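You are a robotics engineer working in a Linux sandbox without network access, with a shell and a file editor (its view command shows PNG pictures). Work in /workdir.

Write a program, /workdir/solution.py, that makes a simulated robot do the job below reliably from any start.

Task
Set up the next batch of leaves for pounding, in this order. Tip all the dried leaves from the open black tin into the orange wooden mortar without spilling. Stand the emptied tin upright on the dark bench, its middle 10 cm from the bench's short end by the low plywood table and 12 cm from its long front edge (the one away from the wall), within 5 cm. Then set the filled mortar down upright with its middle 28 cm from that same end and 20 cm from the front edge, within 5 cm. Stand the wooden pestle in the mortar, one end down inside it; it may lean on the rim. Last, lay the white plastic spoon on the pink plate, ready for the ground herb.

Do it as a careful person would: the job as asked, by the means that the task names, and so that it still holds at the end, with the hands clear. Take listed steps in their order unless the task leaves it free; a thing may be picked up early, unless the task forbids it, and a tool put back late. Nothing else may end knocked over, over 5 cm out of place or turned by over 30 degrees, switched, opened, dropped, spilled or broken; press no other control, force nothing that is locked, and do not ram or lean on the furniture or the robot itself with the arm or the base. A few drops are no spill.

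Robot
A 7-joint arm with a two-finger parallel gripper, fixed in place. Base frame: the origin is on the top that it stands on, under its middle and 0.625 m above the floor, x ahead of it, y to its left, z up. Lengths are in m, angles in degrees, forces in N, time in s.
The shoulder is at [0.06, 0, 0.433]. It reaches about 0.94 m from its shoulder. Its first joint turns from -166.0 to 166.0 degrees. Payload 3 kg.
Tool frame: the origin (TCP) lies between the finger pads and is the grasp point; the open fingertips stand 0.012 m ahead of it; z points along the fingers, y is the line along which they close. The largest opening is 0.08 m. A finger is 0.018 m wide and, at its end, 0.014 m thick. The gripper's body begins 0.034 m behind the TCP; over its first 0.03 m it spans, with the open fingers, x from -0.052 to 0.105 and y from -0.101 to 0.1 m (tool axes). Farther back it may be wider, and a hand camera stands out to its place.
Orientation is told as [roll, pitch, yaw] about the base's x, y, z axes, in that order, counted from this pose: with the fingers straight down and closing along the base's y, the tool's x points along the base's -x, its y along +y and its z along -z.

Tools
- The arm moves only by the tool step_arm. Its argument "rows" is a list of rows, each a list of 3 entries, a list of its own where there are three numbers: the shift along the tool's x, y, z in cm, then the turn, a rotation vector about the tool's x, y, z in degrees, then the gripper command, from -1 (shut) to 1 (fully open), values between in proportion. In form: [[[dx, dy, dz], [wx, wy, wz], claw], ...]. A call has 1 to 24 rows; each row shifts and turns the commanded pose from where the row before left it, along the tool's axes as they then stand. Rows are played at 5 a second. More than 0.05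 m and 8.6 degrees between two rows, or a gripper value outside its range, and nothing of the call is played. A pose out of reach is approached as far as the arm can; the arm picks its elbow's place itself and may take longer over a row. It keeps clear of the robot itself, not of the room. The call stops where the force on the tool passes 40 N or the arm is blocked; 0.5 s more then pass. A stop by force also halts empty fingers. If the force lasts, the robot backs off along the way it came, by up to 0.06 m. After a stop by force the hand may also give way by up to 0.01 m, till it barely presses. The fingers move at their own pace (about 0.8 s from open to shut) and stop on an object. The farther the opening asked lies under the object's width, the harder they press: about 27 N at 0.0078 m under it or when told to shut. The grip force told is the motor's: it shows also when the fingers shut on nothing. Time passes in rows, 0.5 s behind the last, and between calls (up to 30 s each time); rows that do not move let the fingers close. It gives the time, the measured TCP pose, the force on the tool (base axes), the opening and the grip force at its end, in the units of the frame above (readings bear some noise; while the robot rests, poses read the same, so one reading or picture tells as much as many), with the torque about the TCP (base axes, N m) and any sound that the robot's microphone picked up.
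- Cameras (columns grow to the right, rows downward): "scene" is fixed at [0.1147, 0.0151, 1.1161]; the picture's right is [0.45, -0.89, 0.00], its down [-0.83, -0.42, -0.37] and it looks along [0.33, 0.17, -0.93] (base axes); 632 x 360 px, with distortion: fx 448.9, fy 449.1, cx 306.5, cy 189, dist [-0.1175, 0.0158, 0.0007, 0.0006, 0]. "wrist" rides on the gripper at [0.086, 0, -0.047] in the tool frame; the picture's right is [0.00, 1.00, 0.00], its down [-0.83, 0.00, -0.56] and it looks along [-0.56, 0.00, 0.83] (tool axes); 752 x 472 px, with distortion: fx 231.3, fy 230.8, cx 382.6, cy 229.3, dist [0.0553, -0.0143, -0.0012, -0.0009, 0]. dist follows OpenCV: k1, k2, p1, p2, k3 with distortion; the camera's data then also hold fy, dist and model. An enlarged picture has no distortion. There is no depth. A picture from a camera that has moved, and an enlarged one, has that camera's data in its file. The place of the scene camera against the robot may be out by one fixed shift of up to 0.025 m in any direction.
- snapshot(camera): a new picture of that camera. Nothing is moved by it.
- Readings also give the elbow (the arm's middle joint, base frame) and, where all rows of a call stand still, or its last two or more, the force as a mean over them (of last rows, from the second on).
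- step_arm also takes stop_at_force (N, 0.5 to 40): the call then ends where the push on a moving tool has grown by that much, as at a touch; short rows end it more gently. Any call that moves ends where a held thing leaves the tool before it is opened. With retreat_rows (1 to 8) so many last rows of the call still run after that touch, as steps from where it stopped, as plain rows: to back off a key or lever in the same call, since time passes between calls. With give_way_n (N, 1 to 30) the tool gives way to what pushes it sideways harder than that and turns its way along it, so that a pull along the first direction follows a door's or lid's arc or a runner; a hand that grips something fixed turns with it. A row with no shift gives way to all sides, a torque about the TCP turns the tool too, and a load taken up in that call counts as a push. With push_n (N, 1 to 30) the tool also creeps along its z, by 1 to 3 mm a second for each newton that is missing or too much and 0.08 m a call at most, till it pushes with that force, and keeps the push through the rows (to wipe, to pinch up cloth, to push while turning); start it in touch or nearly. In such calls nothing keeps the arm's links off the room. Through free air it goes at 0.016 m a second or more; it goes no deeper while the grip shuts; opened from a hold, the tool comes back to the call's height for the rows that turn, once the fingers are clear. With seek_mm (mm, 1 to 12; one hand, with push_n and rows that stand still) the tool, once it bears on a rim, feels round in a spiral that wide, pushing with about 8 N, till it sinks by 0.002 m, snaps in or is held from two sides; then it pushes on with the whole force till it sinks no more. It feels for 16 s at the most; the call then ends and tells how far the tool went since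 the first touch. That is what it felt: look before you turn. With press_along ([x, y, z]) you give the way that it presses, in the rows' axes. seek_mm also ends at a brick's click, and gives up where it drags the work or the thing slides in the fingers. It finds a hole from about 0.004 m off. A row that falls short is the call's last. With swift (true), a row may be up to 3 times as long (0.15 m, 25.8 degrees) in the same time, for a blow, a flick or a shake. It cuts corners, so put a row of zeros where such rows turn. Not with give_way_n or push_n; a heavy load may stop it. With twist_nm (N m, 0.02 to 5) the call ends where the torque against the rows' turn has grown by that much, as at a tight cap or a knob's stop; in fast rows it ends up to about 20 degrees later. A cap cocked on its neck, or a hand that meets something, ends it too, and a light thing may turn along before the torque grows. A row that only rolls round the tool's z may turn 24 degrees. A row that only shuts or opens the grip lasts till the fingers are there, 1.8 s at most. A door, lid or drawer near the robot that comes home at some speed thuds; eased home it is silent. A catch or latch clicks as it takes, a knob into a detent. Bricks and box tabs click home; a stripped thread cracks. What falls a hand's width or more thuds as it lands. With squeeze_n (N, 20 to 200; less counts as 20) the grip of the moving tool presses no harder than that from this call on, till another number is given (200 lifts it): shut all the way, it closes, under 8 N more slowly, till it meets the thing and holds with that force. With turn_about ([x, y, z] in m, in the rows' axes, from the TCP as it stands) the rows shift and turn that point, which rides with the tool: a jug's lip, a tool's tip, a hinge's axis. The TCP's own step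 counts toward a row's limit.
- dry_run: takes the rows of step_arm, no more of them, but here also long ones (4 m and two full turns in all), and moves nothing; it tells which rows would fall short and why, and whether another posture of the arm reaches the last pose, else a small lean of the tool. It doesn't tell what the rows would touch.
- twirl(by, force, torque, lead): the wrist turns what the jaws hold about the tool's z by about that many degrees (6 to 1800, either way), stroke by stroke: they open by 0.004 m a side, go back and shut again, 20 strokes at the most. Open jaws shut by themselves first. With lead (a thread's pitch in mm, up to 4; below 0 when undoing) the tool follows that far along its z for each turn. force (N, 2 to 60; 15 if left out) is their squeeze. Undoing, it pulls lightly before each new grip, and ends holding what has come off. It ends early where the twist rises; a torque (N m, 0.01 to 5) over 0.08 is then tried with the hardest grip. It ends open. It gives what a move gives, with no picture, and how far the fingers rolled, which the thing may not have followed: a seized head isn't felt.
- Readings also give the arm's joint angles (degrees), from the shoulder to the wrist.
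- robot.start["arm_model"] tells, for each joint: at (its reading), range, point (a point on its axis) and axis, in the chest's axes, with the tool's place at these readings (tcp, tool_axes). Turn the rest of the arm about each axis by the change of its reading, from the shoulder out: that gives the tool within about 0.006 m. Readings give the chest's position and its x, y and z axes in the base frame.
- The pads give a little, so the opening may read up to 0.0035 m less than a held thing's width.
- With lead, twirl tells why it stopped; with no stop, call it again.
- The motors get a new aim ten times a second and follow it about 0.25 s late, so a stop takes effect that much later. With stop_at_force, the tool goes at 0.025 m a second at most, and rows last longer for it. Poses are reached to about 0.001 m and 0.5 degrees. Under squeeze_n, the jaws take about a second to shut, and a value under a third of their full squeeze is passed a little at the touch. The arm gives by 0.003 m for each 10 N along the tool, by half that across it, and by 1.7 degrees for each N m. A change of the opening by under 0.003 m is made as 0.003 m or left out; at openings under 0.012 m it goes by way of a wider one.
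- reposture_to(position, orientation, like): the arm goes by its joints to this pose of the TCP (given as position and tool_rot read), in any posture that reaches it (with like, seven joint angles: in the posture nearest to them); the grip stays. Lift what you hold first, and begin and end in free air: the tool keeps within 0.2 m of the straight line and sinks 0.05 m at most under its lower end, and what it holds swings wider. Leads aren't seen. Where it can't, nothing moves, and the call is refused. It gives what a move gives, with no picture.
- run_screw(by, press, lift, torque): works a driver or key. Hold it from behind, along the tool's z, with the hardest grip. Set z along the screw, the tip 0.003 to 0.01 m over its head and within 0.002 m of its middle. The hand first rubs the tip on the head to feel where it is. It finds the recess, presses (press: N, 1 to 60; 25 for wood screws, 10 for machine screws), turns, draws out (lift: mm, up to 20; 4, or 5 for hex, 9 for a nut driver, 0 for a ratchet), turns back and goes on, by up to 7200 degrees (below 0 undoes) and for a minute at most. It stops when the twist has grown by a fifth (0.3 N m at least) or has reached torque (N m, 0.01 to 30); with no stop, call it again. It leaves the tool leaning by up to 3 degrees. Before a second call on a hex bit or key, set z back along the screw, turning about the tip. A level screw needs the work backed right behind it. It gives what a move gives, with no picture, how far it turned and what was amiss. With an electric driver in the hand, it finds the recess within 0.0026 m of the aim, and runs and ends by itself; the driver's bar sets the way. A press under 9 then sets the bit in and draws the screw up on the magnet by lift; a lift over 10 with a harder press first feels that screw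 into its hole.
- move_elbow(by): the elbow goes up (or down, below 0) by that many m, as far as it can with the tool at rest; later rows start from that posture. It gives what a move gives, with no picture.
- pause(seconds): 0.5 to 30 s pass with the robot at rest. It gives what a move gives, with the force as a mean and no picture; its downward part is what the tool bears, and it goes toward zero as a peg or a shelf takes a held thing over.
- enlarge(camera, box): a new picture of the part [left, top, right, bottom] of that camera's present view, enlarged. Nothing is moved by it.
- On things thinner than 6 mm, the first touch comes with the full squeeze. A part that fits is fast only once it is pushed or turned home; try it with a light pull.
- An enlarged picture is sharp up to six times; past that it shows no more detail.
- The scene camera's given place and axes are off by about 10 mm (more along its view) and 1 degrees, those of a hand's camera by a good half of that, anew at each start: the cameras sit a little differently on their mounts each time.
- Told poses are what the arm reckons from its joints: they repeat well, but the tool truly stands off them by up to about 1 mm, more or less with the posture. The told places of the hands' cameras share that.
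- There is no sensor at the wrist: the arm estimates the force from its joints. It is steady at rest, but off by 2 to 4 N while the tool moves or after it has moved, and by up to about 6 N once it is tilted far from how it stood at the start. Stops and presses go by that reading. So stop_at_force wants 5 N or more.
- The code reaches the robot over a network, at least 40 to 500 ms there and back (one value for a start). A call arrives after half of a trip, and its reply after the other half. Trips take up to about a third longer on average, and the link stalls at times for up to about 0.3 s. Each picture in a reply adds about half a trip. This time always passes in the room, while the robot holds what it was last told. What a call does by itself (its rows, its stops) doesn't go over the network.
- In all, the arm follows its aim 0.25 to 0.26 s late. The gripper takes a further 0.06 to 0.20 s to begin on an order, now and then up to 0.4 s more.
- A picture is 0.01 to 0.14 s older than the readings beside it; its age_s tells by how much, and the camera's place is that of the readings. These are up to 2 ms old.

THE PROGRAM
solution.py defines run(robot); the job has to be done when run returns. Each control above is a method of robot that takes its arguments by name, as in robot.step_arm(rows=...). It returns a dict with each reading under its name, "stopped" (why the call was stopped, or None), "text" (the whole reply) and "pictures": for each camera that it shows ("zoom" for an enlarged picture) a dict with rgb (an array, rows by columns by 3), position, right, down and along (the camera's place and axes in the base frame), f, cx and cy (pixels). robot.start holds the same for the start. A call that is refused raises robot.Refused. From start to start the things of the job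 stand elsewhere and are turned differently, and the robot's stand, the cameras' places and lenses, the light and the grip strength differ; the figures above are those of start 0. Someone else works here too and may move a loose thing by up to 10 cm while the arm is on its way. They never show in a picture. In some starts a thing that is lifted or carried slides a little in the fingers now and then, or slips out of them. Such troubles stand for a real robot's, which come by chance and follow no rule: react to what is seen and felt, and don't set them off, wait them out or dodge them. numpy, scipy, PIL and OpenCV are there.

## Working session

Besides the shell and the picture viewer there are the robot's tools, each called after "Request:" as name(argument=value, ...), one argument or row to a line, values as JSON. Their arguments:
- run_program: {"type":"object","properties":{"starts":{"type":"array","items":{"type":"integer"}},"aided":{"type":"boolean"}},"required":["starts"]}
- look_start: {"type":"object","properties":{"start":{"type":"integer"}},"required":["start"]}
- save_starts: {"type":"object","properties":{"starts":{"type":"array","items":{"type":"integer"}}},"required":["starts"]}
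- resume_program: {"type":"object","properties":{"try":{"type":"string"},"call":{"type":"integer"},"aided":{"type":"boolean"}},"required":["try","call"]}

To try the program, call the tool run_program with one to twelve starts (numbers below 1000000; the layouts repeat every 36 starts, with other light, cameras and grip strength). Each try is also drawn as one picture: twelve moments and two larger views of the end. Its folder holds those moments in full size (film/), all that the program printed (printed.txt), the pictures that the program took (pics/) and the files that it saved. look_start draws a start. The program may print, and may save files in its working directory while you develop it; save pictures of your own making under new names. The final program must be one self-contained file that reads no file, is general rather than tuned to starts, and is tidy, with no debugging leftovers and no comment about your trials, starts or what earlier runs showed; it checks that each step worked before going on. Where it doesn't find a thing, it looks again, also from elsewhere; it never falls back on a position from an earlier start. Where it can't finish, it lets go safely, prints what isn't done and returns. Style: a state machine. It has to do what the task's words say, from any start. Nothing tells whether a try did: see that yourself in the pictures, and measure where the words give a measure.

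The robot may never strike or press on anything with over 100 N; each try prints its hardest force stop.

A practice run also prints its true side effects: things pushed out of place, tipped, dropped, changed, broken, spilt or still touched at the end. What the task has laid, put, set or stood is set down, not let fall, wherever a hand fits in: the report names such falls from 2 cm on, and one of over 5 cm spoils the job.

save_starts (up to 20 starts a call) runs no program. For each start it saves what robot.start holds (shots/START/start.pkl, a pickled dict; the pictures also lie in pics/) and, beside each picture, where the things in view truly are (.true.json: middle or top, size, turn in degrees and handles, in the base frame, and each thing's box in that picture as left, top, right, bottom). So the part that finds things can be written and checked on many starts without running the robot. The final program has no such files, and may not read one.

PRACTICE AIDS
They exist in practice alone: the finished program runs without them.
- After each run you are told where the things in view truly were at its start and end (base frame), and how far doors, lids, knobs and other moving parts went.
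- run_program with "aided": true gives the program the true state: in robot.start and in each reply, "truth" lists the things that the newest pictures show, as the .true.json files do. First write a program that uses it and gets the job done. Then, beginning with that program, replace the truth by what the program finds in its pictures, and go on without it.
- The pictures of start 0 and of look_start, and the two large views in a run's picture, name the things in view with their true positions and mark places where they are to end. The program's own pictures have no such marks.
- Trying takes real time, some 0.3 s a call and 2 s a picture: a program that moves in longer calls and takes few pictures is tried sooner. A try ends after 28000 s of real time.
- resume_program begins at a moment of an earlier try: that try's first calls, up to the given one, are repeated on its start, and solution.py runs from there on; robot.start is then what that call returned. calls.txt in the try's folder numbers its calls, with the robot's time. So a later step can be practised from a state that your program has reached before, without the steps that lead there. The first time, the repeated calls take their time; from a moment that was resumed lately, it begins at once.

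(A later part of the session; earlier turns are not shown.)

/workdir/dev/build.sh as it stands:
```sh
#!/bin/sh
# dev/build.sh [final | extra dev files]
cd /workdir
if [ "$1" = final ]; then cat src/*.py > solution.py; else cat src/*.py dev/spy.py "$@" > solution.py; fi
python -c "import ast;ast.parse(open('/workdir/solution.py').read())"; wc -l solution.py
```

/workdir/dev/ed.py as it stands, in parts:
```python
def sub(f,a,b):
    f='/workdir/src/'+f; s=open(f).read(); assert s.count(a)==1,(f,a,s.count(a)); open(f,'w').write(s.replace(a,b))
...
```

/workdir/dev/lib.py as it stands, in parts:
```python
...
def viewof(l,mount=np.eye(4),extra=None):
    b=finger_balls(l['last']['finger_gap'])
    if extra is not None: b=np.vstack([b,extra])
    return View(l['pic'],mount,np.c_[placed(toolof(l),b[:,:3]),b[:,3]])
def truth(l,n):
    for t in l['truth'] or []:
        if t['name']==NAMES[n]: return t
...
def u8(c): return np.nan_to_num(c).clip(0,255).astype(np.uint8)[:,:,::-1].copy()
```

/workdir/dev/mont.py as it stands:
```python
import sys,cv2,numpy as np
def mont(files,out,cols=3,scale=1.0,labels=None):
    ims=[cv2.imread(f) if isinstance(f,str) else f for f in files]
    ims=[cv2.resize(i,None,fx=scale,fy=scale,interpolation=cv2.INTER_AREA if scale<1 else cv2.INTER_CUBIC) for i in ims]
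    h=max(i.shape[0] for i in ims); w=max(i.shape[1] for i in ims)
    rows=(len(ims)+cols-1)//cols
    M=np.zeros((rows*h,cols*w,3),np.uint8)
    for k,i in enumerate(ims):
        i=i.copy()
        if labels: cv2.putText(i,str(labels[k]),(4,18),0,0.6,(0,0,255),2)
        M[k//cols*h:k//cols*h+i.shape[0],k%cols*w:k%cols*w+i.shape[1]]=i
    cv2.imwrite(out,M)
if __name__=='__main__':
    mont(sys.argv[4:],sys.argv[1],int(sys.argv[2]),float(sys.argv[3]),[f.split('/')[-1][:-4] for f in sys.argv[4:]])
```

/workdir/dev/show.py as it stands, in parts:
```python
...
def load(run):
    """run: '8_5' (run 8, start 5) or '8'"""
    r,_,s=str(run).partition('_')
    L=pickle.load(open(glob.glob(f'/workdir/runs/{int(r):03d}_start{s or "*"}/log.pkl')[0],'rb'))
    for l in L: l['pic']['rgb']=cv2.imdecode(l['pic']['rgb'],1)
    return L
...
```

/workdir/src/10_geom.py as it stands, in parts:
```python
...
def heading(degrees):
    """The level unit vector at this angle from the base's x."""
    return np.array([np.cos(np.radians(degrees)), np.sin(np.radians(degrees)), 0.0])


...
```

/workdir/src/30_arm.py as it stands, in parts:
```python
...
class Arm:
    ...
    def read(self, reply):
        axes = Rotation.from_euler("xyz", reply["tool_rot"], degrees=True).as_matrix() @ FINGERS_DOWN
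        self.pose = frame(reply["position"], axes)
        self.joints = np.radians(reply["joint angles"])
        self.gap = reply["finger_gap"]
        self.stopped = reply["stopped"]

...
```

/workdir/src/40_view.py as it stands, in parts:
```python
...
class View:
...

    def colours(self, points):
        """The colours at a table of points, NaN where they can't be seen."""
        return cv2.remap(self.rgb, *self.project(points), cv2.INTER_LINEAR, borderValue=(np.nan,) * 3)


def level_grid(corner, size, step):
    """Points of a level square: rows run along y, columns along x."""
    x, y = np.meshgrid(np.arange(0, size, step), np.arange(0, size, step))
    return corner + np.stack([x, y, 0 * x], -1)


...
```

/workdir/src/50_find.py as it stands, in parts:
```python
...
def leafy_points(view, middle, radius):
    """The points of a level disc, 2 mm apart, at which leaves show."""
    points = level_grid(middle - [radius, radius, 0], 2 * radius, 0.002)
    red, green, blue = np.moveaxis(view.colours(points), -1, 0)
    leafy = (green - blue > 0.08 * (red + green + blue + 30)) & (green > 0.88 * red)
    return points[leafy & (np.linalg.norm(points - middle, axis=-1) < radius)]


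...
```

```bash
cd /workdir; dev/build.sh final; cat dev/spy.py | head -80; cat dev/tr.sh; cat dev/cover.py; cat dev/drops.py
```

```text
1460 solution.py


# ---- dev only
import pickle,os,time,sys,inspect
class Spy:
    def __init__(s,r):
        s.r=r; s.start=r.start; s.Refused=r.Refused; s.log=[]; s.last=r.start; s.truth={}; s.n=0; s.rel={}; s.job=None; s.see(r.start)
    def see(s,o):
        for t in o.get('truth',[]):
            n=t['name']; old=s.truth.get(n); s.truth[n]=t
            if old and n in ('dried leaf tin','wooden mortar','wooden pestle','plastic spoon','pink plate'):
                l=o if 'position' in o else s.last
                d=np.array(t['centre'])-old['centre']
                R=Rotation.from_euler('xyz',l['tool_rot'],degrees=True).as_matrix()@np.diag([-1.,1,-1]); rel=(t['centre']-np.array(l['position']))@R
                if np.linalg.norm(d)>.0025 and np.linalg.norm(rel-s.rel.get(n,9))>.0025: print('   !! #%d'%(s.n),n,old['centre'],'->',t['centre'],'yaw',t['yaw'],'tilt',t['tilt'],'rel',rel.round(3),'was',np.round(s.rel.get(n,9),3))
                s.rel[n]=rel
    def __getattr__(s,name):
        def call(**kw):
            s.n+=1; fs=[]; f=sys._getframe(1)
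            while f is not None and f.f_code.co_name!='run': fs.append(f.f_code.co_name); f=f.f_back
            tag='.'.join(x for x in fs[::-1] if x not in('look','go','follow','w','guesses','pick_up_spoon','begin','travel','look_down'))
            try: o=getattr(s.r,name)(**kw)
            except s.Refused as e: print('   #%d %s REFUSED %s'%(s.n,name,e)); raise
            s.see(o)
            if 'position' in o:
                s.last=o
                extra=[l for l in o['text'].split('\n') if l.split(':')[0] not in ('clock','position','tool_rot','wrist_force','torque','finger_gap','grasp_force','joint angles','elbow','chest position','chest axes',"joints allow a turn about the tool's z of")]
                print('   #%d %s %s%s t%.0f p%s F%s gap %.4f/%.0f q%s %s'%(s.n,tag,name[:4],len(kw.get('rows',[])) or '',o['clock'],o['position'],o['wrist_force'],o['finger_gap'],o['grasp_force'],[round(x) for x in o['joint angles']],' | '.join(extra)[:150]))
            for c,p in o.get('pictures',{}).items():
                p=dict(p); p['rgb']=cv2.imencode('.png',p['rgb'])[1]; j=s.job; print('   #%d pic %s'%(s.n,tag))
                s.log.append(dict(n=s.n,tag=tag,cam=kw.get('camera'),kind=c,pic=p,last={k:v for k,v in s.last.items() if k not in('pictures','truth','text')},truth=o.get('truth'),mount=j.scout.mount,bench=j.room.bench,places=dict(j.room.places),load=j.load and (j.load.name,j.load.grip)))
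            return o
        return call
    def save(s): pickle.dump(s.log,open('log.pkl','wb'))
def _show(p): return None if p is None else '(%.4f %.4f %.3f y%.0f)'%(*p[:3,3],bearing(p[:3,0]))
def _trace(owner,name,say):
    g=owner if isinstance(owner,dict) else None; f=g[name] if g else getattr(owner,name)
    def w(*a,**k):
        r=f(*a,**k); t=say(a,r)
        if t: print('  >',name,t)
        return r
    g.__setitem__(name,w) if g else setattr(owner,name,w)
_ON={id(v):k for k,v in list(globals().items()) if isinstance(v,Outline)}
_trace(Outline,'search',lambda a,r:'%s %s s%.2f'%(_ON[id(a[0])],_show(r[0]),r[1]))
_trace(Outline,'settle',lambda a,r:sys._getframe(2).f_code.co_name in('still_there','<listcomp>') and '%s d%.1f a%.0f s%.2f'%(_ON[id(a[0])],1000*distance(a[2],r[0]),angle(a[2],r[0]),r[1]))
_trace(Outline,'support',lambda a,r:sys._getframe(2).f_code.co_name not in('settle',) and '%s s%.2f'%(_ON[id(a[0])],r.max()))
_trace(Pilot,'play',lambda a,r:len(a[3])>1 and 'n%d ok%d best %.2f'%(len(r[0]),(r[0]>0).sum(),r[0].max()))
_trace(Arm,'touch_down',lambda a,r:'%.1f mm'%(1000*r))
_g=globals()
for _n in ('follow_tin','follow_pestle'): _trace(_g,_n,lambda a,r:'d%s a%.0f'%((1000*(r-a[2])[:3,3]).round(1),angle(r,a[2])))
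_trace(_g,'leafy_points',lambda a,r:str(len(r)))
_trace(_g,'choose_spots',lambda a,r:str({k:v.round(3).tolist() for k,v in r[0].items()})+str(r[1]))
_trace(_g,'calibrate',lambda a,r:'%s %.4f'%((1000*r[0][:3,3]).round(1),r[1]))
class Tee:
    def __init__(s,out): s.out=out; s.f=open('dev.txt','w'); s.pub=True
    def write(s,t):
        s.f.write(t)
        if t.strip(): s.pub=not t.startswith(' ') if s.__dict__.get('fresh',True) else s.pub
        if s.pub: s.out.write(t)
        s.fresh=t.endswith('\n')
    def flush(s): pass
def run(robot):
    out=sys.stdout; sys.stdout=Tee(out); spy=Spy(robot)
    try: spy.job=Job(spy); spy.job.run()
    finally: spy.save(); sys.stdout.f.close(); sys.stdout=out
#!/bin/sh
# dev/tr.sh RUN START pattern before after
f=/workdir/runs/$(printf %03d $1)_start$2/dev.txt
grep -v ' pic ' $f | grep -B${4:-8} -A${5:-8} -m${6:-1} -- "$3" | sed 's/mean force: [^|]*//; s/; the commanded pose.*//' | cut -c1-${7:-210}
import glob,pickle,sys,time
for f in sorted(glob.glob('/workdir/src/*.py')): exec(compile(open(f).read(),f,'exec'))
np.set_printoptions(precision=3,suppress=True,linewidth=170)
class Got(Exception): pass
class Rob:
    class Refused(Exception): pass
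    def __init__(s,n=0): s.start=pickle.load(open(f'/workdir/shots/{n}/start.pkl','rb'))
def world(tin=(.6,.4,0),mortar=(.376,.154),spoon=(.36,.3,-60),pestle=(.577,.137,106),plate=(.55,-.075),n=0):
    j=Job(Rob(n)); j.room.bench=upright([.251,.574,.124])
    j.room.places.update(tin=upright([*tin[:2],.124],tin[2]),mortar=upright([*mortar,.124]),spoon=upright([*spoon[:2],.124],spoon[2]),
        pestle=upright([*pestle[:2],.141],pestle[2]),plate=upright([*plate,.124],-7))
    j.scout.locate=lambda name:j.room.places[name]; j.scout.glance=lambda name:None; j.shows_leaves=is_upright
    play=j.pilot.play
    def p(*a):
        r=play(*a); j.last=(a,r); return r
    j.pilot.play=p
    def begin(plan):
        j.planned=plan; raise Got
    j.pilot.begin=begin
    return j
def mark(j,state):
    try: r=state()
    except Got: return j.planned.mark
    except Trouble: return -1
    return 10+mark(j,r)
if __name__=='__main__':
    for y in (.52,.46,.38,.3):
        for x in (.32,.45,.6,.68,.74,.8):
            ms=[]
            for yaw in range(0,90,15):
                j=world(tin=(x,y,yaw),spoon=(.4,.27,0) if x<.5 and y>.3 else (.36,.3,-60) if x>.5 else (.4,.36,0)); j.step='leaves'; j.spoon_put_aside=True; ms.append(mark(j,j.take_tin))
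            print(x,y,np.array(ms),flush=True)
def why(j,names=None):
    """for each distinct first pose: the furthest step any posture reached and why it failed there"""
    (joints,paths,rooms),_=j.last; kin=j.pilot.kinematics; joints=joints.copy(); n=len(joints); fail=np.full(n,len(rooms)); msg=['ok']*n
    for k,room in enumerate(rooms):
        moved,miss=kin.solve(joints,paths[:,k],4); stride=np.degrees(np.abs(moved-joints).max(1)); mg=np.degrees(np.minimum(moved-kin.low,kin.high-moved))
        links,tools=kin.body(moved); cl=room.clearance(links,tools); hg=room.hand_gap(tools)
        for i in range(n):
            if fail[i]==len(rooms):
                m=[]
                if mg[i].min()<=1: m.append('limit q%d'%(mg[i].argmin()+1))
                if cl[i]<=0: m.append('hand' if hg[i]<=0 else 'link')
                if stride[i]>=40: m.append('stride')
                if miss[i]>=.004: m.append('miss')
                if m: fail[i]=k; msg[i]=' '.join(m)+' '+str(np.degrees(moved[i]).round().astype(int))
        joints=moved
    keys={}
    for i in range(n): keys.setdefault(paths[i,0].tobytes(),[]).append(i)
    for idx in keys.values():
        i=max(idx,key=lambda i:fail[i]); print('  heading %4.0f'%bearing(paths[i,4,:3,2]),'n',len(idx),'furthest',fail[i],'of',len(rooms),msg[i],Counter((int(fail[i]),msg[i].split('[')[0]) for i in idx).most_common(3))


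# ---- dev only: let things fall mid-carry
_rng=np.random.default_rng(); _todo={'stand_tin.carry':_rng.uniform(.5,.95),'stand_pestle.bring_to_mortar':_rng.uniform(.05,.9),'lay_spoon.carry':_rng.uniform(.1,.9)}
_get=Spy.__getattr__
def _get2(s,name):
    call=_get(s,name)
    if name!='step_arm': return call
    def w(**kw):
        fs=[]; f=sys._getframe(1)
        while f is not None and f.f_code.co_name!='run': fs.append(f.f_code.co_name); f=f.f_back
        tag='.'.join(x for x in fs[::-1] if x not in('go','follow'))
        if tag in _todo:
            k=int(_todo.pop(tag)*len(kw['rows'])); rows=[[r[0],r[1],r[2]] for r in kw['rows']]; op=min(s.last['finger_gap']+.014,.08)/.04-1
            for r in rows[k:k+3]: r[2]=op
            print('DROP',tag,k,len(rows)); call(rows=rows[:k+3]); o=call(rows=[[[0,0,0],[0,0,0],-1]]*2); o=dict(o); o['stopped']='the held thing left the tool (dev)'; return o
        return call(**kw)
    return w
Spy.__getattr__=_get2
```

Request:
run_program(
  starts=[101,102],
)

```text
start 101: the program ran to its end; ended at 282 s after 142 calls; force stops 0; side effects: none; picture: runs/015_start101/film.png
truly, at the start (base frame, m): dried leaf tin middle [0.328, 0.348, 0.181], turned 0.0 degrees; wooden mortar middle [0.376, 0.154, 0.181], turned 180.0 degrees; bench front strip top [0.88, 0.445, 0.124], turned 180.0 degrees; wooden pestle middle [0.577, 0.137, 0.141], turned -74.0 degrees; mortar top [0.376, 0.154, 0.151], turned 180.0 degrees; plastic spoon middle [0.391, 0.28, 0.126], turned 180.0 degrees; pink plate middle [0.55, -0.075, 0.136], turned 173.0 degrees; heat sealer middle [0.319, 0.052, 0.135], turned -66.0 degrees; sealer jaw middle [0.351, 0.043, 0.135], turned to 14.7 degrees (shut 15.0, open 0.0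); pocket scale middle [0.42, 0.032, 0.132], turned -173.0 degrees
truly, at the end (base frame, m): dried leaf tin middle [0.353, 0.454, 0.181], turned 0.0 degrees; wooden mortar middle [0.537, 0.374, 0.18], turned 149.0 degrees; bench front strip top [0.88, 0.445, 0.124], turned 180.0 degrees; wooden pestle middle [0.566, 0.357, 0.242], turned 158.0 degrees; plastic spoon middle [0.553, -0.063, 0.131], turned -4.0 degrees; pink plate middle [0.55, -0.075, 0.136], turned 173.0 degrees; lid middle [0.77, 0.21, 0.134], turned 180.0 degrees
truly, parts that move: sealer jaw turns from 15 (shut) to 0 (open) degrees: 14.7 at the start, 14.7 to 14.7 on the way, 14.7 at the end; scale power key slides from 0 (shut) to 1 (open) mm: -0 at the start, -0 to -0 on the way, -0 at the end; scale tare key slides from 0 (shut) to 1 (open) mm: -0 at the start, -0 to -0 on the way, -0 at the end; sealer power key slides from 0 (shut) to 2 (open) mm: -0 at the start, -0 to -0 on the way, -0 at the end
The job is done.

start 102: the program ran to its end; ended at 279 s after 143 calls; force stops 0; side effects: none; picture: runs/015_start102/film.png
truly, at the start (base frame, m): dried leaf tin middle [0.431, 0.493, 0.181], turned -57.0 degrees; wooden mortar middle [0.376, 0.154, 0.181], turned 180.0 degrees; bench front strip top [0.88, 0.445, 0.124], turned 180.0 degrees; wooden pestle middle [0.577, 0.137, 0.141], turned -74.0 degrees; plastic spoon middle [0.374, 0.314, 0.126], turned -97.0 degrees; pink plate middle [0.55, -0.075, 0.136], turned 173.0 degrees
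truly, at the end (base frame, m): dried leaf tin middle [0.351, 0.454, 0.181], turned -20.0 degrees; wooden mortar middle [0.544, 0.374, 0.18], turned 148.0 degrees; bench front strip top [0.88, 0.445, 0.124], turned 180.0 degrees; wooden pestle middle [0.565, 0.353, 0.236], turned 142.0 degrees; plastic spoon middle [0.552, -0.064, 0.131], turned 143.0 degrees; pink plate middle [0.55, -0.075, 0.136], turned 173.0 degrees; lid middle [0.77, 0.21, 0.134], turned 180.0 degrees
truly, parts that move: sealer jaw turns from 15 (shut) to 0 (open) degrees: 14.7 at the start, 14.7 to 14.7 on the way, 14.7 at the end; scale power key slides from 0 (shut) to 1 (open) mm: -0 at the start, -0 to -0 on the way, -0 at the end; scale tare key slides from 0 (shut) to 1 (open) mm: -0 at the start, -0 to -0 on the way, -0 at the end; sealer power key slides from 0 (shut) to 2 (open) mm: -0 at the start, -0 to -0 on the way, -0 at the end
The job is done.
```

```bash
cd /workdir; cp solution.py dev/solution_v1.py; for s in 72 75 81 67; do echo "=== $s"; cat runs/014_start$s/printed.txt | head -40; done
```

```text
=== 72
DROP stand_tin.carry 8 16
stand_tin: the arm was stopped: the held thing left the tool (dev)
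take_mortar: the leaves are not in the mortar
take_mortar: the leaves are not in the mortar
take_mortar: the leaves are not in the mortar
take_mortar: the leaves are not in the mortar
take_mortar: the leaves are not in the mortar
take_mortar: the leaves are not in the mortar
take_mortar: the leaves are not in the mortar
take_mortar: the leaves are not in the mortar
take_mortar: the leaves are not in the mortar
Not done: set the mortar at its place; stand the pestle in the mortar; lay the spoon on the plate
=== 75
DROP stand_tin.carry 9 15
stand_tin: the arm was stopped: the held thing left the tool (dev)
take_tin: the arm was stopped: stopped in row 5: the held thing left the tool; the commanded pose is now the measured one
take_tin: the arm was stopped: stopped in row 6: the held thing left the tool; the commanded pose is now the measured one
take_tin: the arm was stopped: stopped in row 7: the held thing left the tool; the commanded pose is now the measured one
take_pestle: the arm was stopped: stopped in row 7: the held thing left the tool; the commanded pose is now the measured one
take_pestle: the arm was stopped: stopped in row 6: the held thing left the tool; the commanded pose is now the measured one
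DROP stand_pestle.bring_to_mortar 9 11
stand_pestle: the arm was stopped: the held thing left the tool (dev)
check_pestle: the pestle is not in the mortar
take_pestle: there is no free route for the arm
take_pestle: there is no free route for the arm
take_pestle: there is no free route for the arm
take_pestle: there is no free route for the arm
take_pestle: there is no free route for the arm
Not done: stand the pestle in the mortar; lay the spoon on the plate
=== 81
DROP stand_tin.carry 11 16
stand_tin: the arm was stopped: the held thing left the tool (dev)
DROP stand_pestle.bring_to_mortar 5 24
stand_pestle: the arm was stopped: the held thing left the tool (dev)
check_pestle: the pestle is not in the mortar
take_pestle: there is no free route for the arm
take_pestle: there is no free route for the arm
take_pestle: there is no free route for the arm
take_pestle: there is no free route for the arm
take_pestle: there is no free route for the arm
take_pestle: there is no free route for the arm
take_pestle: there is no free route for the arm
Not done: stand the pestle in the mortar; lay the spoon on the plate
=== 67
DROP stand_tin.carry 7 15
stand_tin: the arm was stopped: the held thing left the tool (dev)
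put_spoon_aside: there is no free route for the arm
take_pestle: the arm was stopped: stopped in row 5: the held thing left the tool; the commanded pose is now the measured one
DROP stand_pestle.bring_to_mortar 18 24
stand_pestle: the arm was stopped: the held thing left the tool (dev)
check_pestle: the pestle is not in the mortar
take_pestle: the arm was stopped: stopped in row 6: the held thing left the tool; the commanded pose is now the measured one
DROP lay_spoon.carry 19 23
lay_spoon: the arm was stopped: the held thing left the tool (dev)
take_spoon: the spoon is not where it was
The job is done.
```

View /workdir/runs/015_start101/film.png

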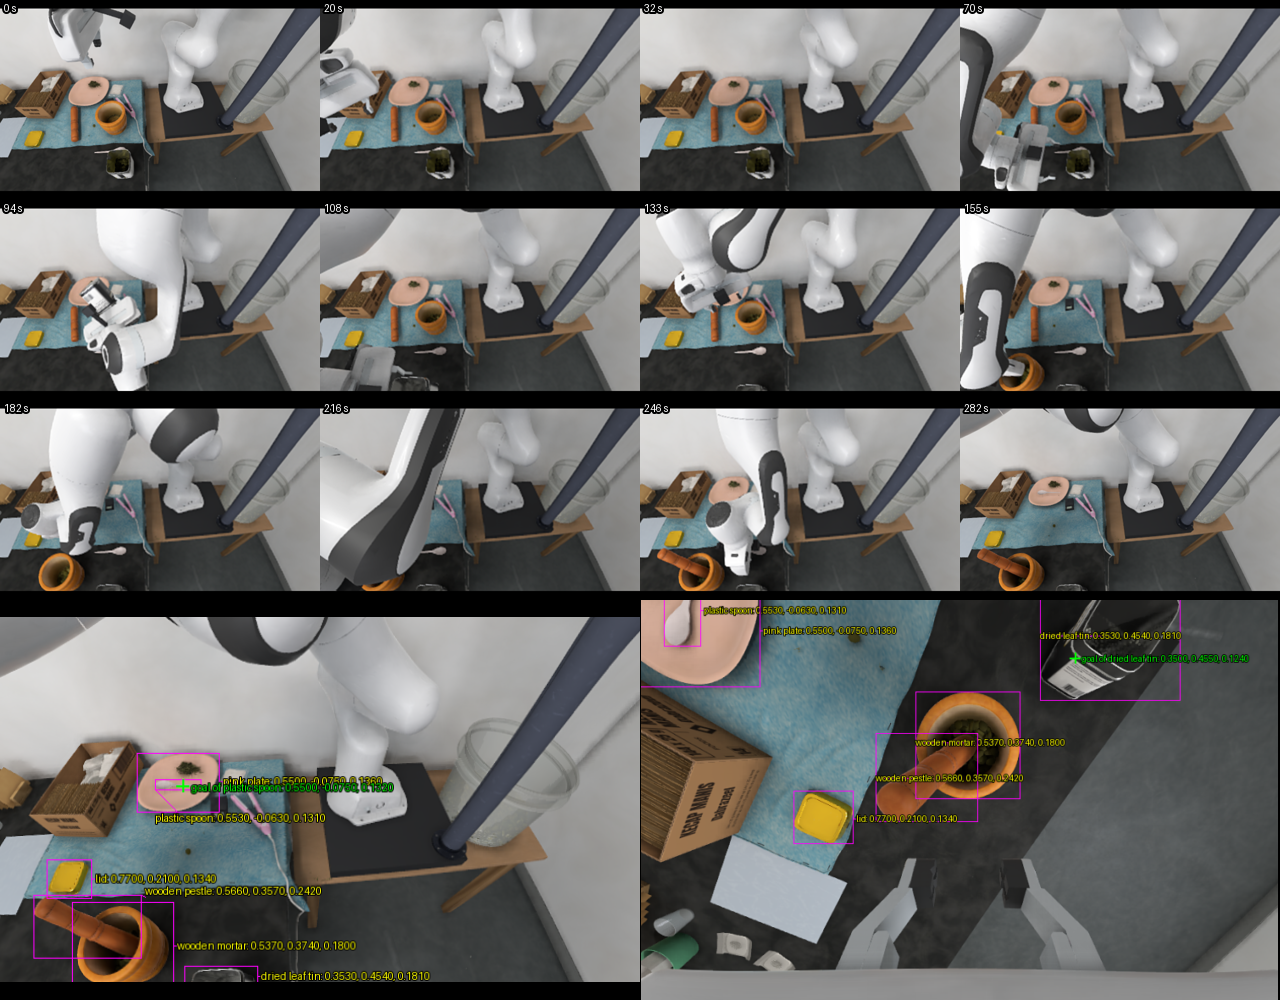

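```bash
cd /workdir; grep -n 'leafy_points\|!!' runs/014_start72/dev.txt | cut -c1-200 | head -30; echo; for f in runs/0{09,10,11,12,14}_start*/dev.txt; do echo -n "$(dirname $f | cut -d/ -f2): "; grep 'leafy_points' $f | awk '{printf "%s ", $3}'; echo; done; cat dev/lib.py dev/show.py
```

```text
43:  > leafy_points 753
74:   !! #52 dried leaf tin [0.409, 0.098, 0.322] -> [0.386, 0.28, 0.181] yaw -22.0 tilt 1 rel [0.157 0.059 0.066] was [0.016 0.    0.03 ]
75:   !! #52 plastic spoon [0.325, 0.302, 0.126] -> [-0.223, 0.289, -0.622] yaw 154.0 tilt 4 rel [0.573 0.242 0.966] was [ 0.121 -0.176  0.242]
112:  > leafy_points 0
140:  > leafy_points 0
145:  > leafy_points 144
153:  > leafy_points 103
161:  > leafy_points 121
169:  > leafy_points 78
177:  > leafy_points 92
185:  > leafy_points 74
193:  > leafy_points 104
201:  > leafy_points 113
209:  > leafy_points 95

009_start0: 0 885 511 0 
010_start16: 0 219 402 0 
010_start19: 0 770 478 0 
010_start29: 0 728 488 0 
010_start34: 0 507 421 0 
010_start5: 0 952 503 0 
010_start7: 0 699 456 
011_start37: 0 709 489 0 
011_start38: 0 962 507 0 
011_start39: 0 821 500 0 
011_start44: 0 720 470 0 
011_start45: 0 883 518 0 
011_start46: 
011_start48: 0 393 449 0 
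011_start49: 0 720 480 0 
011_start50: 0 558 481 0 
011_start51: 0 811 480 0 
012_start42: 0 1152 491 0 
012_start46: 0 852 510 0 
012_start47: 0 681 444 0 
012_start51: 
012_start59: 0 624 485 0 
012_start62: 0 951 510 0 
012_start67: 0 661 
012_start71: 0 867 520 0 
014_start67: 1404 0 0 680 467 478 478 0 
014_start72: 753 0 0 144 103 121 78 92 74 104 113 95 
014_start75: 1373 0 0 0 0 0 428 
014_start81: 1534 0 740 
014_start86: 1411 0 872 464 455 0 
014_start92: 1566 0 742 496 495 0 
import glob,sys,time,pickle,os
sys.path.insert(0,'/workdir/dev')
from show import load
from mont import mont
for f in sorted(glob.glob('/workdir/src/[0-6]*.py')): exec(compile(open(f).read(),f,'exec'))
np.set_printoptions(precision=4,suppress=True,linewidth=160)
RUNS=['8_5','8_29','8_7','8_19','8_23','8_11','8_34','8_6']
NAMES=dict(tin='dried leaf tin',mortar='wooden mortar',pestle='wooden pestle',spoon='plastic spoon',plate='pink plate')
def toolof(l): return frame(l['last']['position'],Rotation.from_euler("xyz", l['last']["tool_rot"], degrees=True).as_matrix() @ FINGERS_DOWN)
def viewof(l,mount=np.eye(4),extra=None):
    b=finger_balls(l['last']['finger_gap'])
    if extra is not None: b=np.vstack([b,extra])
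    return View(l['pic'],mount,np.c_[placed(toolof(l),b[:,:3]),b[:,3]])
def truth(l,n):
    for t in l['truth'] or []:
        if t['name']==NAMES[n]: return t
def mounts(): return pickle.load(open('/workdir/dev/mounts.pkl','rb'))
def u8(c): return np.nan_to_num(c).clip(0,255).astype(np.uint8)[:,:,::-1].copy()
import pickle,cv2,sys,glob,numpy as np
sys.path.insert(0,'/workdir/dev'); from mont import mont
def load(run):
    """run: '8_5' (run 8, start 5) or '8'"""
    r,_,s=str(run).partition('_')
    L=pickle.load(open(glob.glob(f'/workdir/runs/{int(r):03d}_start{s or "*"}/log.pkl')[0],'rb'))
    for l in L: l['pic']['rgb']=cv2.imdecode(l['pic']['rgb'],1)
    return L
if __name__=='__main__':
    cols=int(sys.argv[2]); sc=float(sys.argv[3]); sel=sys.argv[4:]; ims=[];labs=[]
    for run in sys.argv[1].split(','):
        L=load(run)
        if sel: L=[l for l in L if str(l['n']) in sel or l['tag'] in sel or l['cam'] in sel]
        ims+=[l['pic']['rgb'][:,:,::-1] for l in L]; labs+=['%s #%d %s'%(run,l['n'],l['tag']) for l in L]
    mont(ims,'/workdir/dev/m1.png',cols,sc,labs)
```

```bash
cd /workdir; cat > /tmp/a.py <<'E'
import sys; sys.path.insert(0,'/workdir/dev')
from lib import *
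ims=[];labs=[]
for r in ['14_72','10_16','11_48','14_75','12_42','10_34']:
    L=load(r)
    l=[l for l in L if l['tag'].startswith('take_mortar.locate')][0]
    v=viewof(l,l['mount']); t=truth(l,'mortar')
    c=np.array(t['centre']); c[2]=.164
    g=level_grid(c-[.06,.06,0],.12,.0004)
    ims.append(u8(v.colours(g))); labs.append(r+' %d'%len(leafy_points(v,c,.04)))
    l=[l for l in L if l['tag'].startswith('take_tin.locate')][0]
    v=viewof(l,l['mount']); t=truth(l,'mortar')
    c=np.array(t['centre']); c[2]=.164
    g=level_grid(c-[.06,.06,0],.12,.0004)
    ims.append(u8(v.colours(g))); labs.append(r+' empty %d'%len(leafy_points(v,c,.04)))
mont(ims,'/workdir/dev/m1.png',4,1,labs)
E
python /tmp/a.py
```

```text
(no output)
```

View /workdir/dev/m1.png

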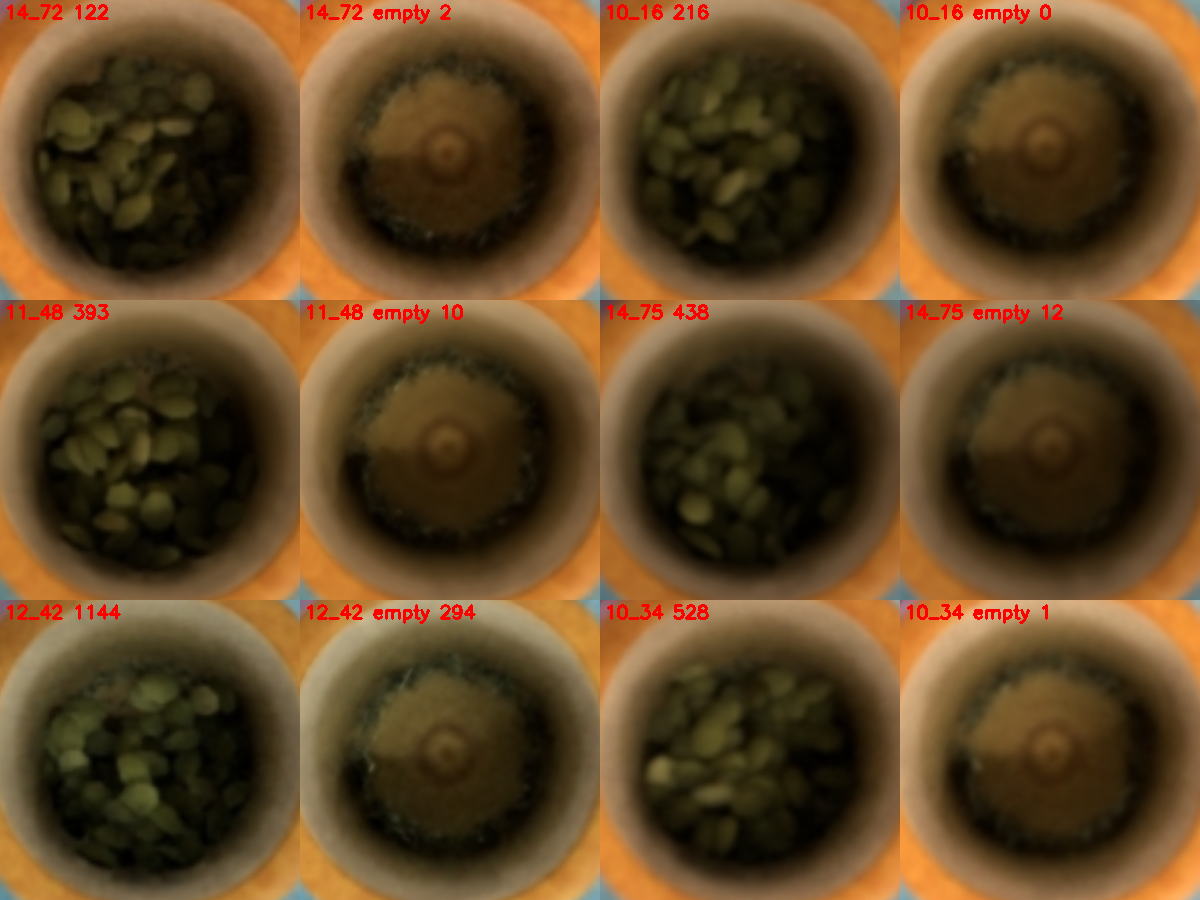

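```bash
cd /workdir; cat > /tmp/a.py <<'E'
import sys; sys.path.insert(0,'/workdir/dev')
from lib import *
runs=['14_72','10_16','11_48','14_75','12_42','10_34','10_5','11_38','12_46','12_59','14_81','14_86','14_92','10_19','11_50','12_71']
for r in runs:
    L=load(r); out=r.ljust(6)
    for tag in ('take_mortar.locate','take_tin.locate'):
        l=[l for l in L if l['tag'].startswith(tag)][0]
        v=viewof(l,l['mount']); t=truth(l,'mortar')
        c=np.array(t['centre']); c[2]=.164
        hand=np.median(l['pic']['rgb'][445:465,250:500].reshape(-1,3),0)
        g=level_grid(c-[.02,.02,0],.04,.002); col=v.colours(g).reshape(-1,3)
        rim=np.array([[c[0],c[1],.235]+.055*heading(w) for w in range(0,360,5)])[None]; rc=np.nanmedian(v.colours(rim)[0],0)
        gr=(col[:,1]+3)/(col[:,0]+3)
        out+=' | hand %s g/r %.2f b/g %.2f rim %.2f  mid g/r %.2f /hand %.2f /rim %.2f'%(hand.astype(int),hand[1]/hand[0],hand[2]/hand[1],rc[1]/rc[0],np.median(gr),np.median(gr)/(hand[1]/hand[0]),np.median(gr)/(rc[1]/rc[0]))
    print(out)
E
python /tmp/a.py
```

```text
14_72  | hand [90 88 85] g/r 0.98 b/g 0.97 rim 0.58  mid g/r 0.84 /hand 0.86 /rim 1.44 | hand [58 54 51] g/r 0.93 b/g 0.94 rim 0.58  mid g/r 0.67 /hand 0.72 /rim 1.15
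10_16  | hand [144 136 129] g/r 0.95 b/g 0.95 rim 0.60  mid g/r 0.87 /hand 0.92 /rim 1.45 | hand [151 144 138] g/r 0.95 b/g 0.96 rim 0.61  mid g/r 0.67 /hand 0.71 /rim 1.11
11_48  | hand [79 81 76] g/r 1.03 b/g 0.94 rim 0.61  mid g/r 0.88 /hand 0.86 /rim 1.45 | hand [48 47 43] g/r 0.98 b/g 0.91 rim 0.61  mid g/r 0.68 /hand 0.70 /rim 1.12
14_75  | hand [168 166 165] g/r 0.99 b/g 0.99 rim 0.61  mid g/r 0.90 /hand 0.91 /rim 1.48 | hand [128 126 123] g/r 0.98 b/g 0.98 rim 0.60  mid g/r 0.68 /hand 0.69 /rim 1.14
12_42  | hand [78 90 92] g/r 1.15 b/g 1.02 rim 0.67  mid g/r 1.01 /hand 0.88 /rim 1.52 | hand [ 85  97 100] g/r 1.14 b/g 1.03 rim 0.67  mid g/r 0.78 /hand 0.69 /rim 1.17
10_34  | hand [87 88 86] g/r 1.01 b/g 0.98 rim 0.60  mid g/r 0.89 /hand 0.88 /rim 1.48 | hand [58 56 54] g/r 0.97 b/g 0.96 rim 0.60  mid g/r 0.69 /hand 0.72 /rim 1.15
10_5   | hand [88 95 96] g/r 1.08 b/g 1.01 rim 0.64  mid g/r 0.94 /hand 0.87 /rim 1.47 | hand [49 51 50] g/r 1.04 b/g 0.98 rim 0.64  mid g/r 0.72 /hand 0.69 /rim 1.14
11_38  | hand [182 186 187] g/r 1.02 b/g 1.01 rim 0.63  mid g/r 0.93 /hand 0.91 /rim 1.48 | hand [162 165 166] g/r 1.02 b/g 1.01 rim 0.63  mid g/r 0.73 /hand 0.72 /rim 1.15
12_46  | hand [71 77 77] g/r 1.08 b/g 1.00 rim 0.62  mid g/r 0.94 /hand 0.87 /rim 1.52 | hand [49 50 48] g/r 1.02 b/g 0.96 rim 0.63  mid g/r 0.73 /hand 0.71 /rim 1.16
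12_59  | hand [80 84 82] g/r 1.05 b/g 0.98 rim 0.61  mid g/r 0.91 /hand 0.87 /rim 1.49 | hand [52 52 50] g/r 1.00 b/g 0.96 rim 0.62  mid g/r 0.70 /hand 0.70 /rim 1.14
14_81  | hand [65 64 61] g/r 0.98 b/g 0.95 rim 0.62  mid g/r 0.91 /hand 0.93 /rim 1.47 | hand [64 63 59] g/r 0.98 b/g 0.94 rim 0.62  mid g/r 0.70 /hand 0.71 /rim 1.14
14_86  | hand [167 171 180] g/r 1.02 b/g 1.05 rim 0.63  mid g/r 0.93 /hand 0.91 /rim 1.47 | hand [164 168 177] g/r 1.02 b/g 1.05 rim 0.63  mid g/r 0.73 /hand 0.71 /rim 1.15
14_92  | hand [85 91 93] g/r 1.07 b/g 1.02 rim 0.63  mid g/r 0.92 /hand 0.86 /rim 1.46 | hand [53 54 53] g/r 1.02 b/g 0.98 rim 0.63  mid g/r 0.71 /hand 0.70 /rim 1.13
10_19  | hand [81 85 86] g/r 1.05 b/g 1.01 rim 0.61  mid g/r 0.92 /hand 0.88 /rim 1.52 | hand [55 55 55] g/r 1.00 b/g 1.00 rim 0.61  mid g/r 0.71 /hand 0.71 /rim 1.15
11_50  | hand [ 98 102 101] g/r 1.04 b/g 0.99 rim 0.61  mid g/r 0.91 /hand 0.87 /rim 1.47 | hand [60 61 58] g/r 1.02 b/g 0.95 rim 0.62  mid g/r 0.70 /hand 0.69 /rim 1.13
12_71  | hand [85 92 92] g/r 1.08 b/g 1.01 rim 0.64  mid g/r 0.94 /hand 0.87 /rim 1.48 | hand [58 60 58] g/r 1.03 b/g 0.97 rim 0.63  mid g/r 0.72 /hand 0.70 /rim 1.14
```

```bash
cd /workdir; cat > /tmp/e.py <<'E'
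exec(open('/workdir/dev/ed.py').read())
sub('50_find.py','''    red, green, blue = np.moveaxis(view.colours(points), -1, 0)
    leafy = (green - blue > 0.08 * (red + green + blue + 30)) & (green > 0.88 * red)
''','''    red, green, blue = np.moveaxis(view.colours(points) / view.cast(), -1, 0)
    leafy = (green - blue > 0.07 * (red + green + blue + 30)) & (green > 0.8 * red)
''')
sub('40_view.py','''    def colours(self, points):''','''    def cast(self):
        """The colour cast, by the white body of the hand at the picture's lower edge."""
        white = np.median(self.rgb[-12:], (0, 1)) + 1
        return white / white.mean()

    def colours(self, points):''')
E
cat dev/ed.py; python /tmp/e.py; cat > /tmp/a.py <<'E'
import sys; sys.path.insert(0,'/workdir/dev')
from lib import *
runs=[p.split('/')[-1].replace('_start','_').lstrip('0') for p in sorted(glob.glob('/workdir/runs/01[0124]_*'))]
for r in runs:
    L=load(r); out=r.ljust(6)
    def pick(tag,k): 
        x=[l for l in L if l['tag'].startswith(tag)]
        return x[k] if len(x)>k else None
    for tag,k,name,z,rad in (('take_tin.locate',0,'mortar',.164,.022),('take_mortar.locate',0,'mortar',.164,.022),('take_tin.locate',1,'tin',.124,.05),('check_tin.locate',0,'tin',.124,.05),('take_spoon.find_plate',0,'plate',.134,.085)):
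        l=pick(tag,k)
        if l is None: out+='   -  '; continue
        v=viewof(l,l['mount']); t=truth(l,name); c=np.array(t['centre']); c[2]=z
        out+=' %5d'%len(leafy_points(v,c,rad))
    print(out,v.cast())
E
python /tmp/a.py
```

```text
def sub(f,a,b):
    f='/workdir/src/'+f; s=open(f).read(); assert s.count(a)==1,(f,a,s.count(a)); open(f,'w').write(s.replace(a,b))
def cut(f,a,z,b):
    """replace from a up to (not including) z"""
    f='/workdir/src/'+f; s=open(f).read(); assert s.count(a)==1,(f,a,s.count(a)); i=s.index(a); k=s.index(z,i+1); open(f,'w').write(s[:i]+b+s[k:])
10_16      0   352  1545     0   579 [1.0461 1.0008 0.9531]
10_19      0   336  1723     0   552 [0.9978 1.0021 1.0001]
10_29      0   361  1509     0   560 [1.0025 1.0065 0.991 ]
10_34     66   351  1754     0   505 [1.1184 0.9799 0.9017]
10_5       0   345  1608     0   464 [1.2498 0.9297 0.8205]
10_7       0   350  1631     0   559 [1.0121 0.9995 0.9885]
11_37     42   322  1737     0   581 [0.9891 1.0026 1.0083]
11_38      0   353  1614     0   559 [0.9869 1.0051 1.008 ]
11_39      0   350  1519     0   563 [0.9958 1.0079 0.9964]
11_44      0   369  1692     0   560 [1.0211 1.0086 0.9702]
11_45     45   317  1351     0   557 [0.9757 1.0204 1.0038]
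11_46      0   -    1478   -     -   [1.0554 1.0951 0.8494]
11_48     95   298  1710     0   558 [1.0278 1.0217 0.9504]
11_49      0   364  1635     0   568 [1.0047 1.0074 0.9879]
11_50     12   327  1442     0   559 [1.0118 1.0142 0.974 ]
11_51      0   361  1584     0   532 [1.0102 1.0126 0.9772]
12_42      0   357  1553     0   541 [0.949  1.0184 1.0326]
12_46      0   310  1536     0   550 [0.9773 1.0234 0.9993]
12_47      0   359  1661     0   556 [1.0273 1.0004 0.9723]
12_51      0   -    1543   -     -   [1.1235 1.0857 0.7907]
12_59      0   331  1490     0   548 [1.1185 0.9654 0.9161]
12_62      0   360  1604     0   573 [0.9658 1.0162 1.0179]
12_67     75   305  1508     0   -   [1.0142 1.0116 0.9742]
12_71    117   328  1654     0   561 [0.9819 1.0127 1.0054]
14_67    106   324  1551     0   574 [1.0299 1.0092 0.9609]
14_72      0   277  1382     0   -   [1.0332 0.9963 0.9705]
14_75      0   340  1632     0   -   [1.0153 1.0025 0.9822]
14_81      2   374  1644     0   -   [0.9832 1.0246 0.9922]
14_86      0   356  1561     0   559 [0.9687 0.9933 1.038 ]
14_92      0   301  1647     0   567 [0.9877 1.0063 1.006 ]
```

```bash
cd /workdir; cat > /tmp/a.py <<'E'
import sys; sys.path.insert(0,'/workdir/dev')
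from lib import *
runs=[p.split('/')[-1].replace('_start','_').lstrip('0') for p in sorted(glob.glob('/workdir/runs/01[0124]_*'))]
for r in runs:
    L=load(r); out=r.ljust(6)
    cs=np.array([viewof(l).cast() for l in L[:8]]); cast=np.median(cs,0)
    def pick(tag,k): 
        x=[l for l in L if l['tag'].startswith(tag)]
        return x[k] if len(x)>k else None
    for tag,k,name,z,rad in (('take_tin.locate',0,'mortar',.164,.022),('take_mortar.locate',0,'mortar',.164,.022),('take_tin.locate',1,'tin',.124,.05),('check_tin.locate',0,'tin',.124,.05),('take_spoon.find_plate',0,'plate',.134,.085)):
        l=pick(tag,k)
        if l is None: out+='   -  '; continue
        v=viewof(l,l['mount']); t=truth(l,name); c=np.array(t['centre']); c[2]=z; v.cast=lambda:cast
        out+=' %5d'%len(leafy_points(v,c,rad))
        if name=='mortar': col=v.colours(level_grid(c-[.015,.015,0],.03,.002)).reshape(-1,3)/cast; out+=' (%.2f)'%np.median((col[:,1]+3)/(col[:,0]+3))
    print(out,cast,cs.std(0))
E
python /tmp/a.py
```

```text
10_16      0 (0.69)   350 (0.90)  1541     0   588 [1.0387 1.0008 0.9605] [0.0093 0.0023 0.0102]
10_19      0 (0.70)   353 (0.92)  1730     0   556 [0.9935 1.0012 1.0055] [0.0269 0.0048 0.0242]
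10_29      0 (0.70)   361 (0.92)  1512     0   568 [0.9981 1.0054 0.9962] [0.0063 0.0019 0.0062]
10_34      0 (0.70)   363 (0.92)  1720     0   557 [1.0229 1.0018 0.9756] [0.0256 0.0046 0.0238]
10_5       0 (0.70)   360 (0.92)  1617     0   552 [0.9917 1.0122 0.9978] [0.0175 0.0114 0.0177]
10_7       0 (0.68)   350 (0.92)  1631     0   567 [1.0084 0.9983 0.9933] [0.0063 0.0019 0.0068]
11_37      0 (0.69)   347 (0.91)  1761     0   569 [0.9956 1.0042 1.001 ] [0.0318 0.0057 0.0268]
11_38      0 (0.70)   352 (0.92)  1613     0   564 [0.9809 1.0037 1.0151] [0.0072 0.0022 0.0076]
11_39      0 (0.70)   350 (0.92)  1519     0   565 [0.9922 1.0074 1.0003] [0.0066 0.0021 0.0064]
11_44      0 (0.70)   368 (0.93)  1694     0   562 [1.0154 1.0087 0.9754] [0.0063 0.0014 0.0062]
11_45      0 (0.67)   343 (0.92)  1362     0   568 [0.9777 1.0146 1.008 ] [0.0214 0.0062 0.0163]
11_46      0 (0.70)   -    1700   -     -   [0.9932 1.0151 0.9951] [0.0218 0.007  0.0213]
11_48      0 (0.69)   331 (0.89)  1745     0   572 [1.0314 1.0172 0.9538] [0.0272 0.0051 0.0253]
11_49      0 (0.70)   364 (0.92)  1636     0   574 [1.0015 1.006  0.9924] [0.005  0.0018 0.0053]
11_50      0 (0.70)   357 (0.91)  1478     0   577 [1.0126 1.0076 0.9811] [0.0223 0.0068 0.0176]
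11_51      0 (0.69)   370 (0.92)  1817     0   549 [1.0049 1.0109 0.9845] [0.0179 0.0052 0.0178]
12_42      0 (0.71)   354 (0.93)  1553     0   550 [0.9352 1.0205 1.0426] [0.0082 0.002  0.0076]
12_46      0 (0.70)   324 (0.92)  1763     0   554 [0.993  1.0164 0.995 ] [0.0191 0.006  0.02  ]
12_47      0 (0.69)   357 (0.93)  1658     0   559 [1.0179 1.0022 0.9798] [0.0069 0.0013 0.0063]
12_51      0 (0.69)   -    1830   -     -   [1.0045 1.0109 0.9846] [0.0195 0.0058 0.0184]
12_59      0 (0.70)   359 (0.91)  1548     0   557 [1.0133 1.0094 0.9781] [0.0242 0.0055 0.0207]
12_62      0 (0.70)   360 (0.93)  1749     0   563 [0.99   1.0111 0.9987] [0.0225 0.0075 0.0175]
12_67      0 (0.69)   334 (0.90)  1547     0   -   [1.0188 1.0124 0.9681] [0.0217 0.0056 0.0206]
12_71      0 (0.70)   346 (0.93)  1744     0   562 [0.9875 1.008  1.0047] [0.0224 0.0051 0.0184]
14_67      0 (0.69)   331 (0.91)  1592     0   578 [1.021  1.0124 0.9688] [0.0202 0.0055 0.0197]
14_72      0 (0.70)   315 (0.90)  1442     0   -   [1.0577 0.9963 0.9491] [0.0192 0.0082 0.0224]
14_75      0 (0.69)   342 (0.92)  1632     0   -   [1.0161 1.0001 0.9831] [0.0068 0.0015 0.0064]
14_81      0 (0.70)   369 (0.92)  1644     0   -   [1.0153 1.0106 0.9741] [0.0307 0.008  0.0254]
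14_86      0 (0.70)   356 (0.91)  1561     0   570 [0.9673 0.991  1.0411] [0.0059 0.0016 0.0061]
14_92      0 (0.69)   324 (0.91)  1663     0   573 [0.9861 1.0035 1.0107] [0.0246 0.0042 0.0228]
```

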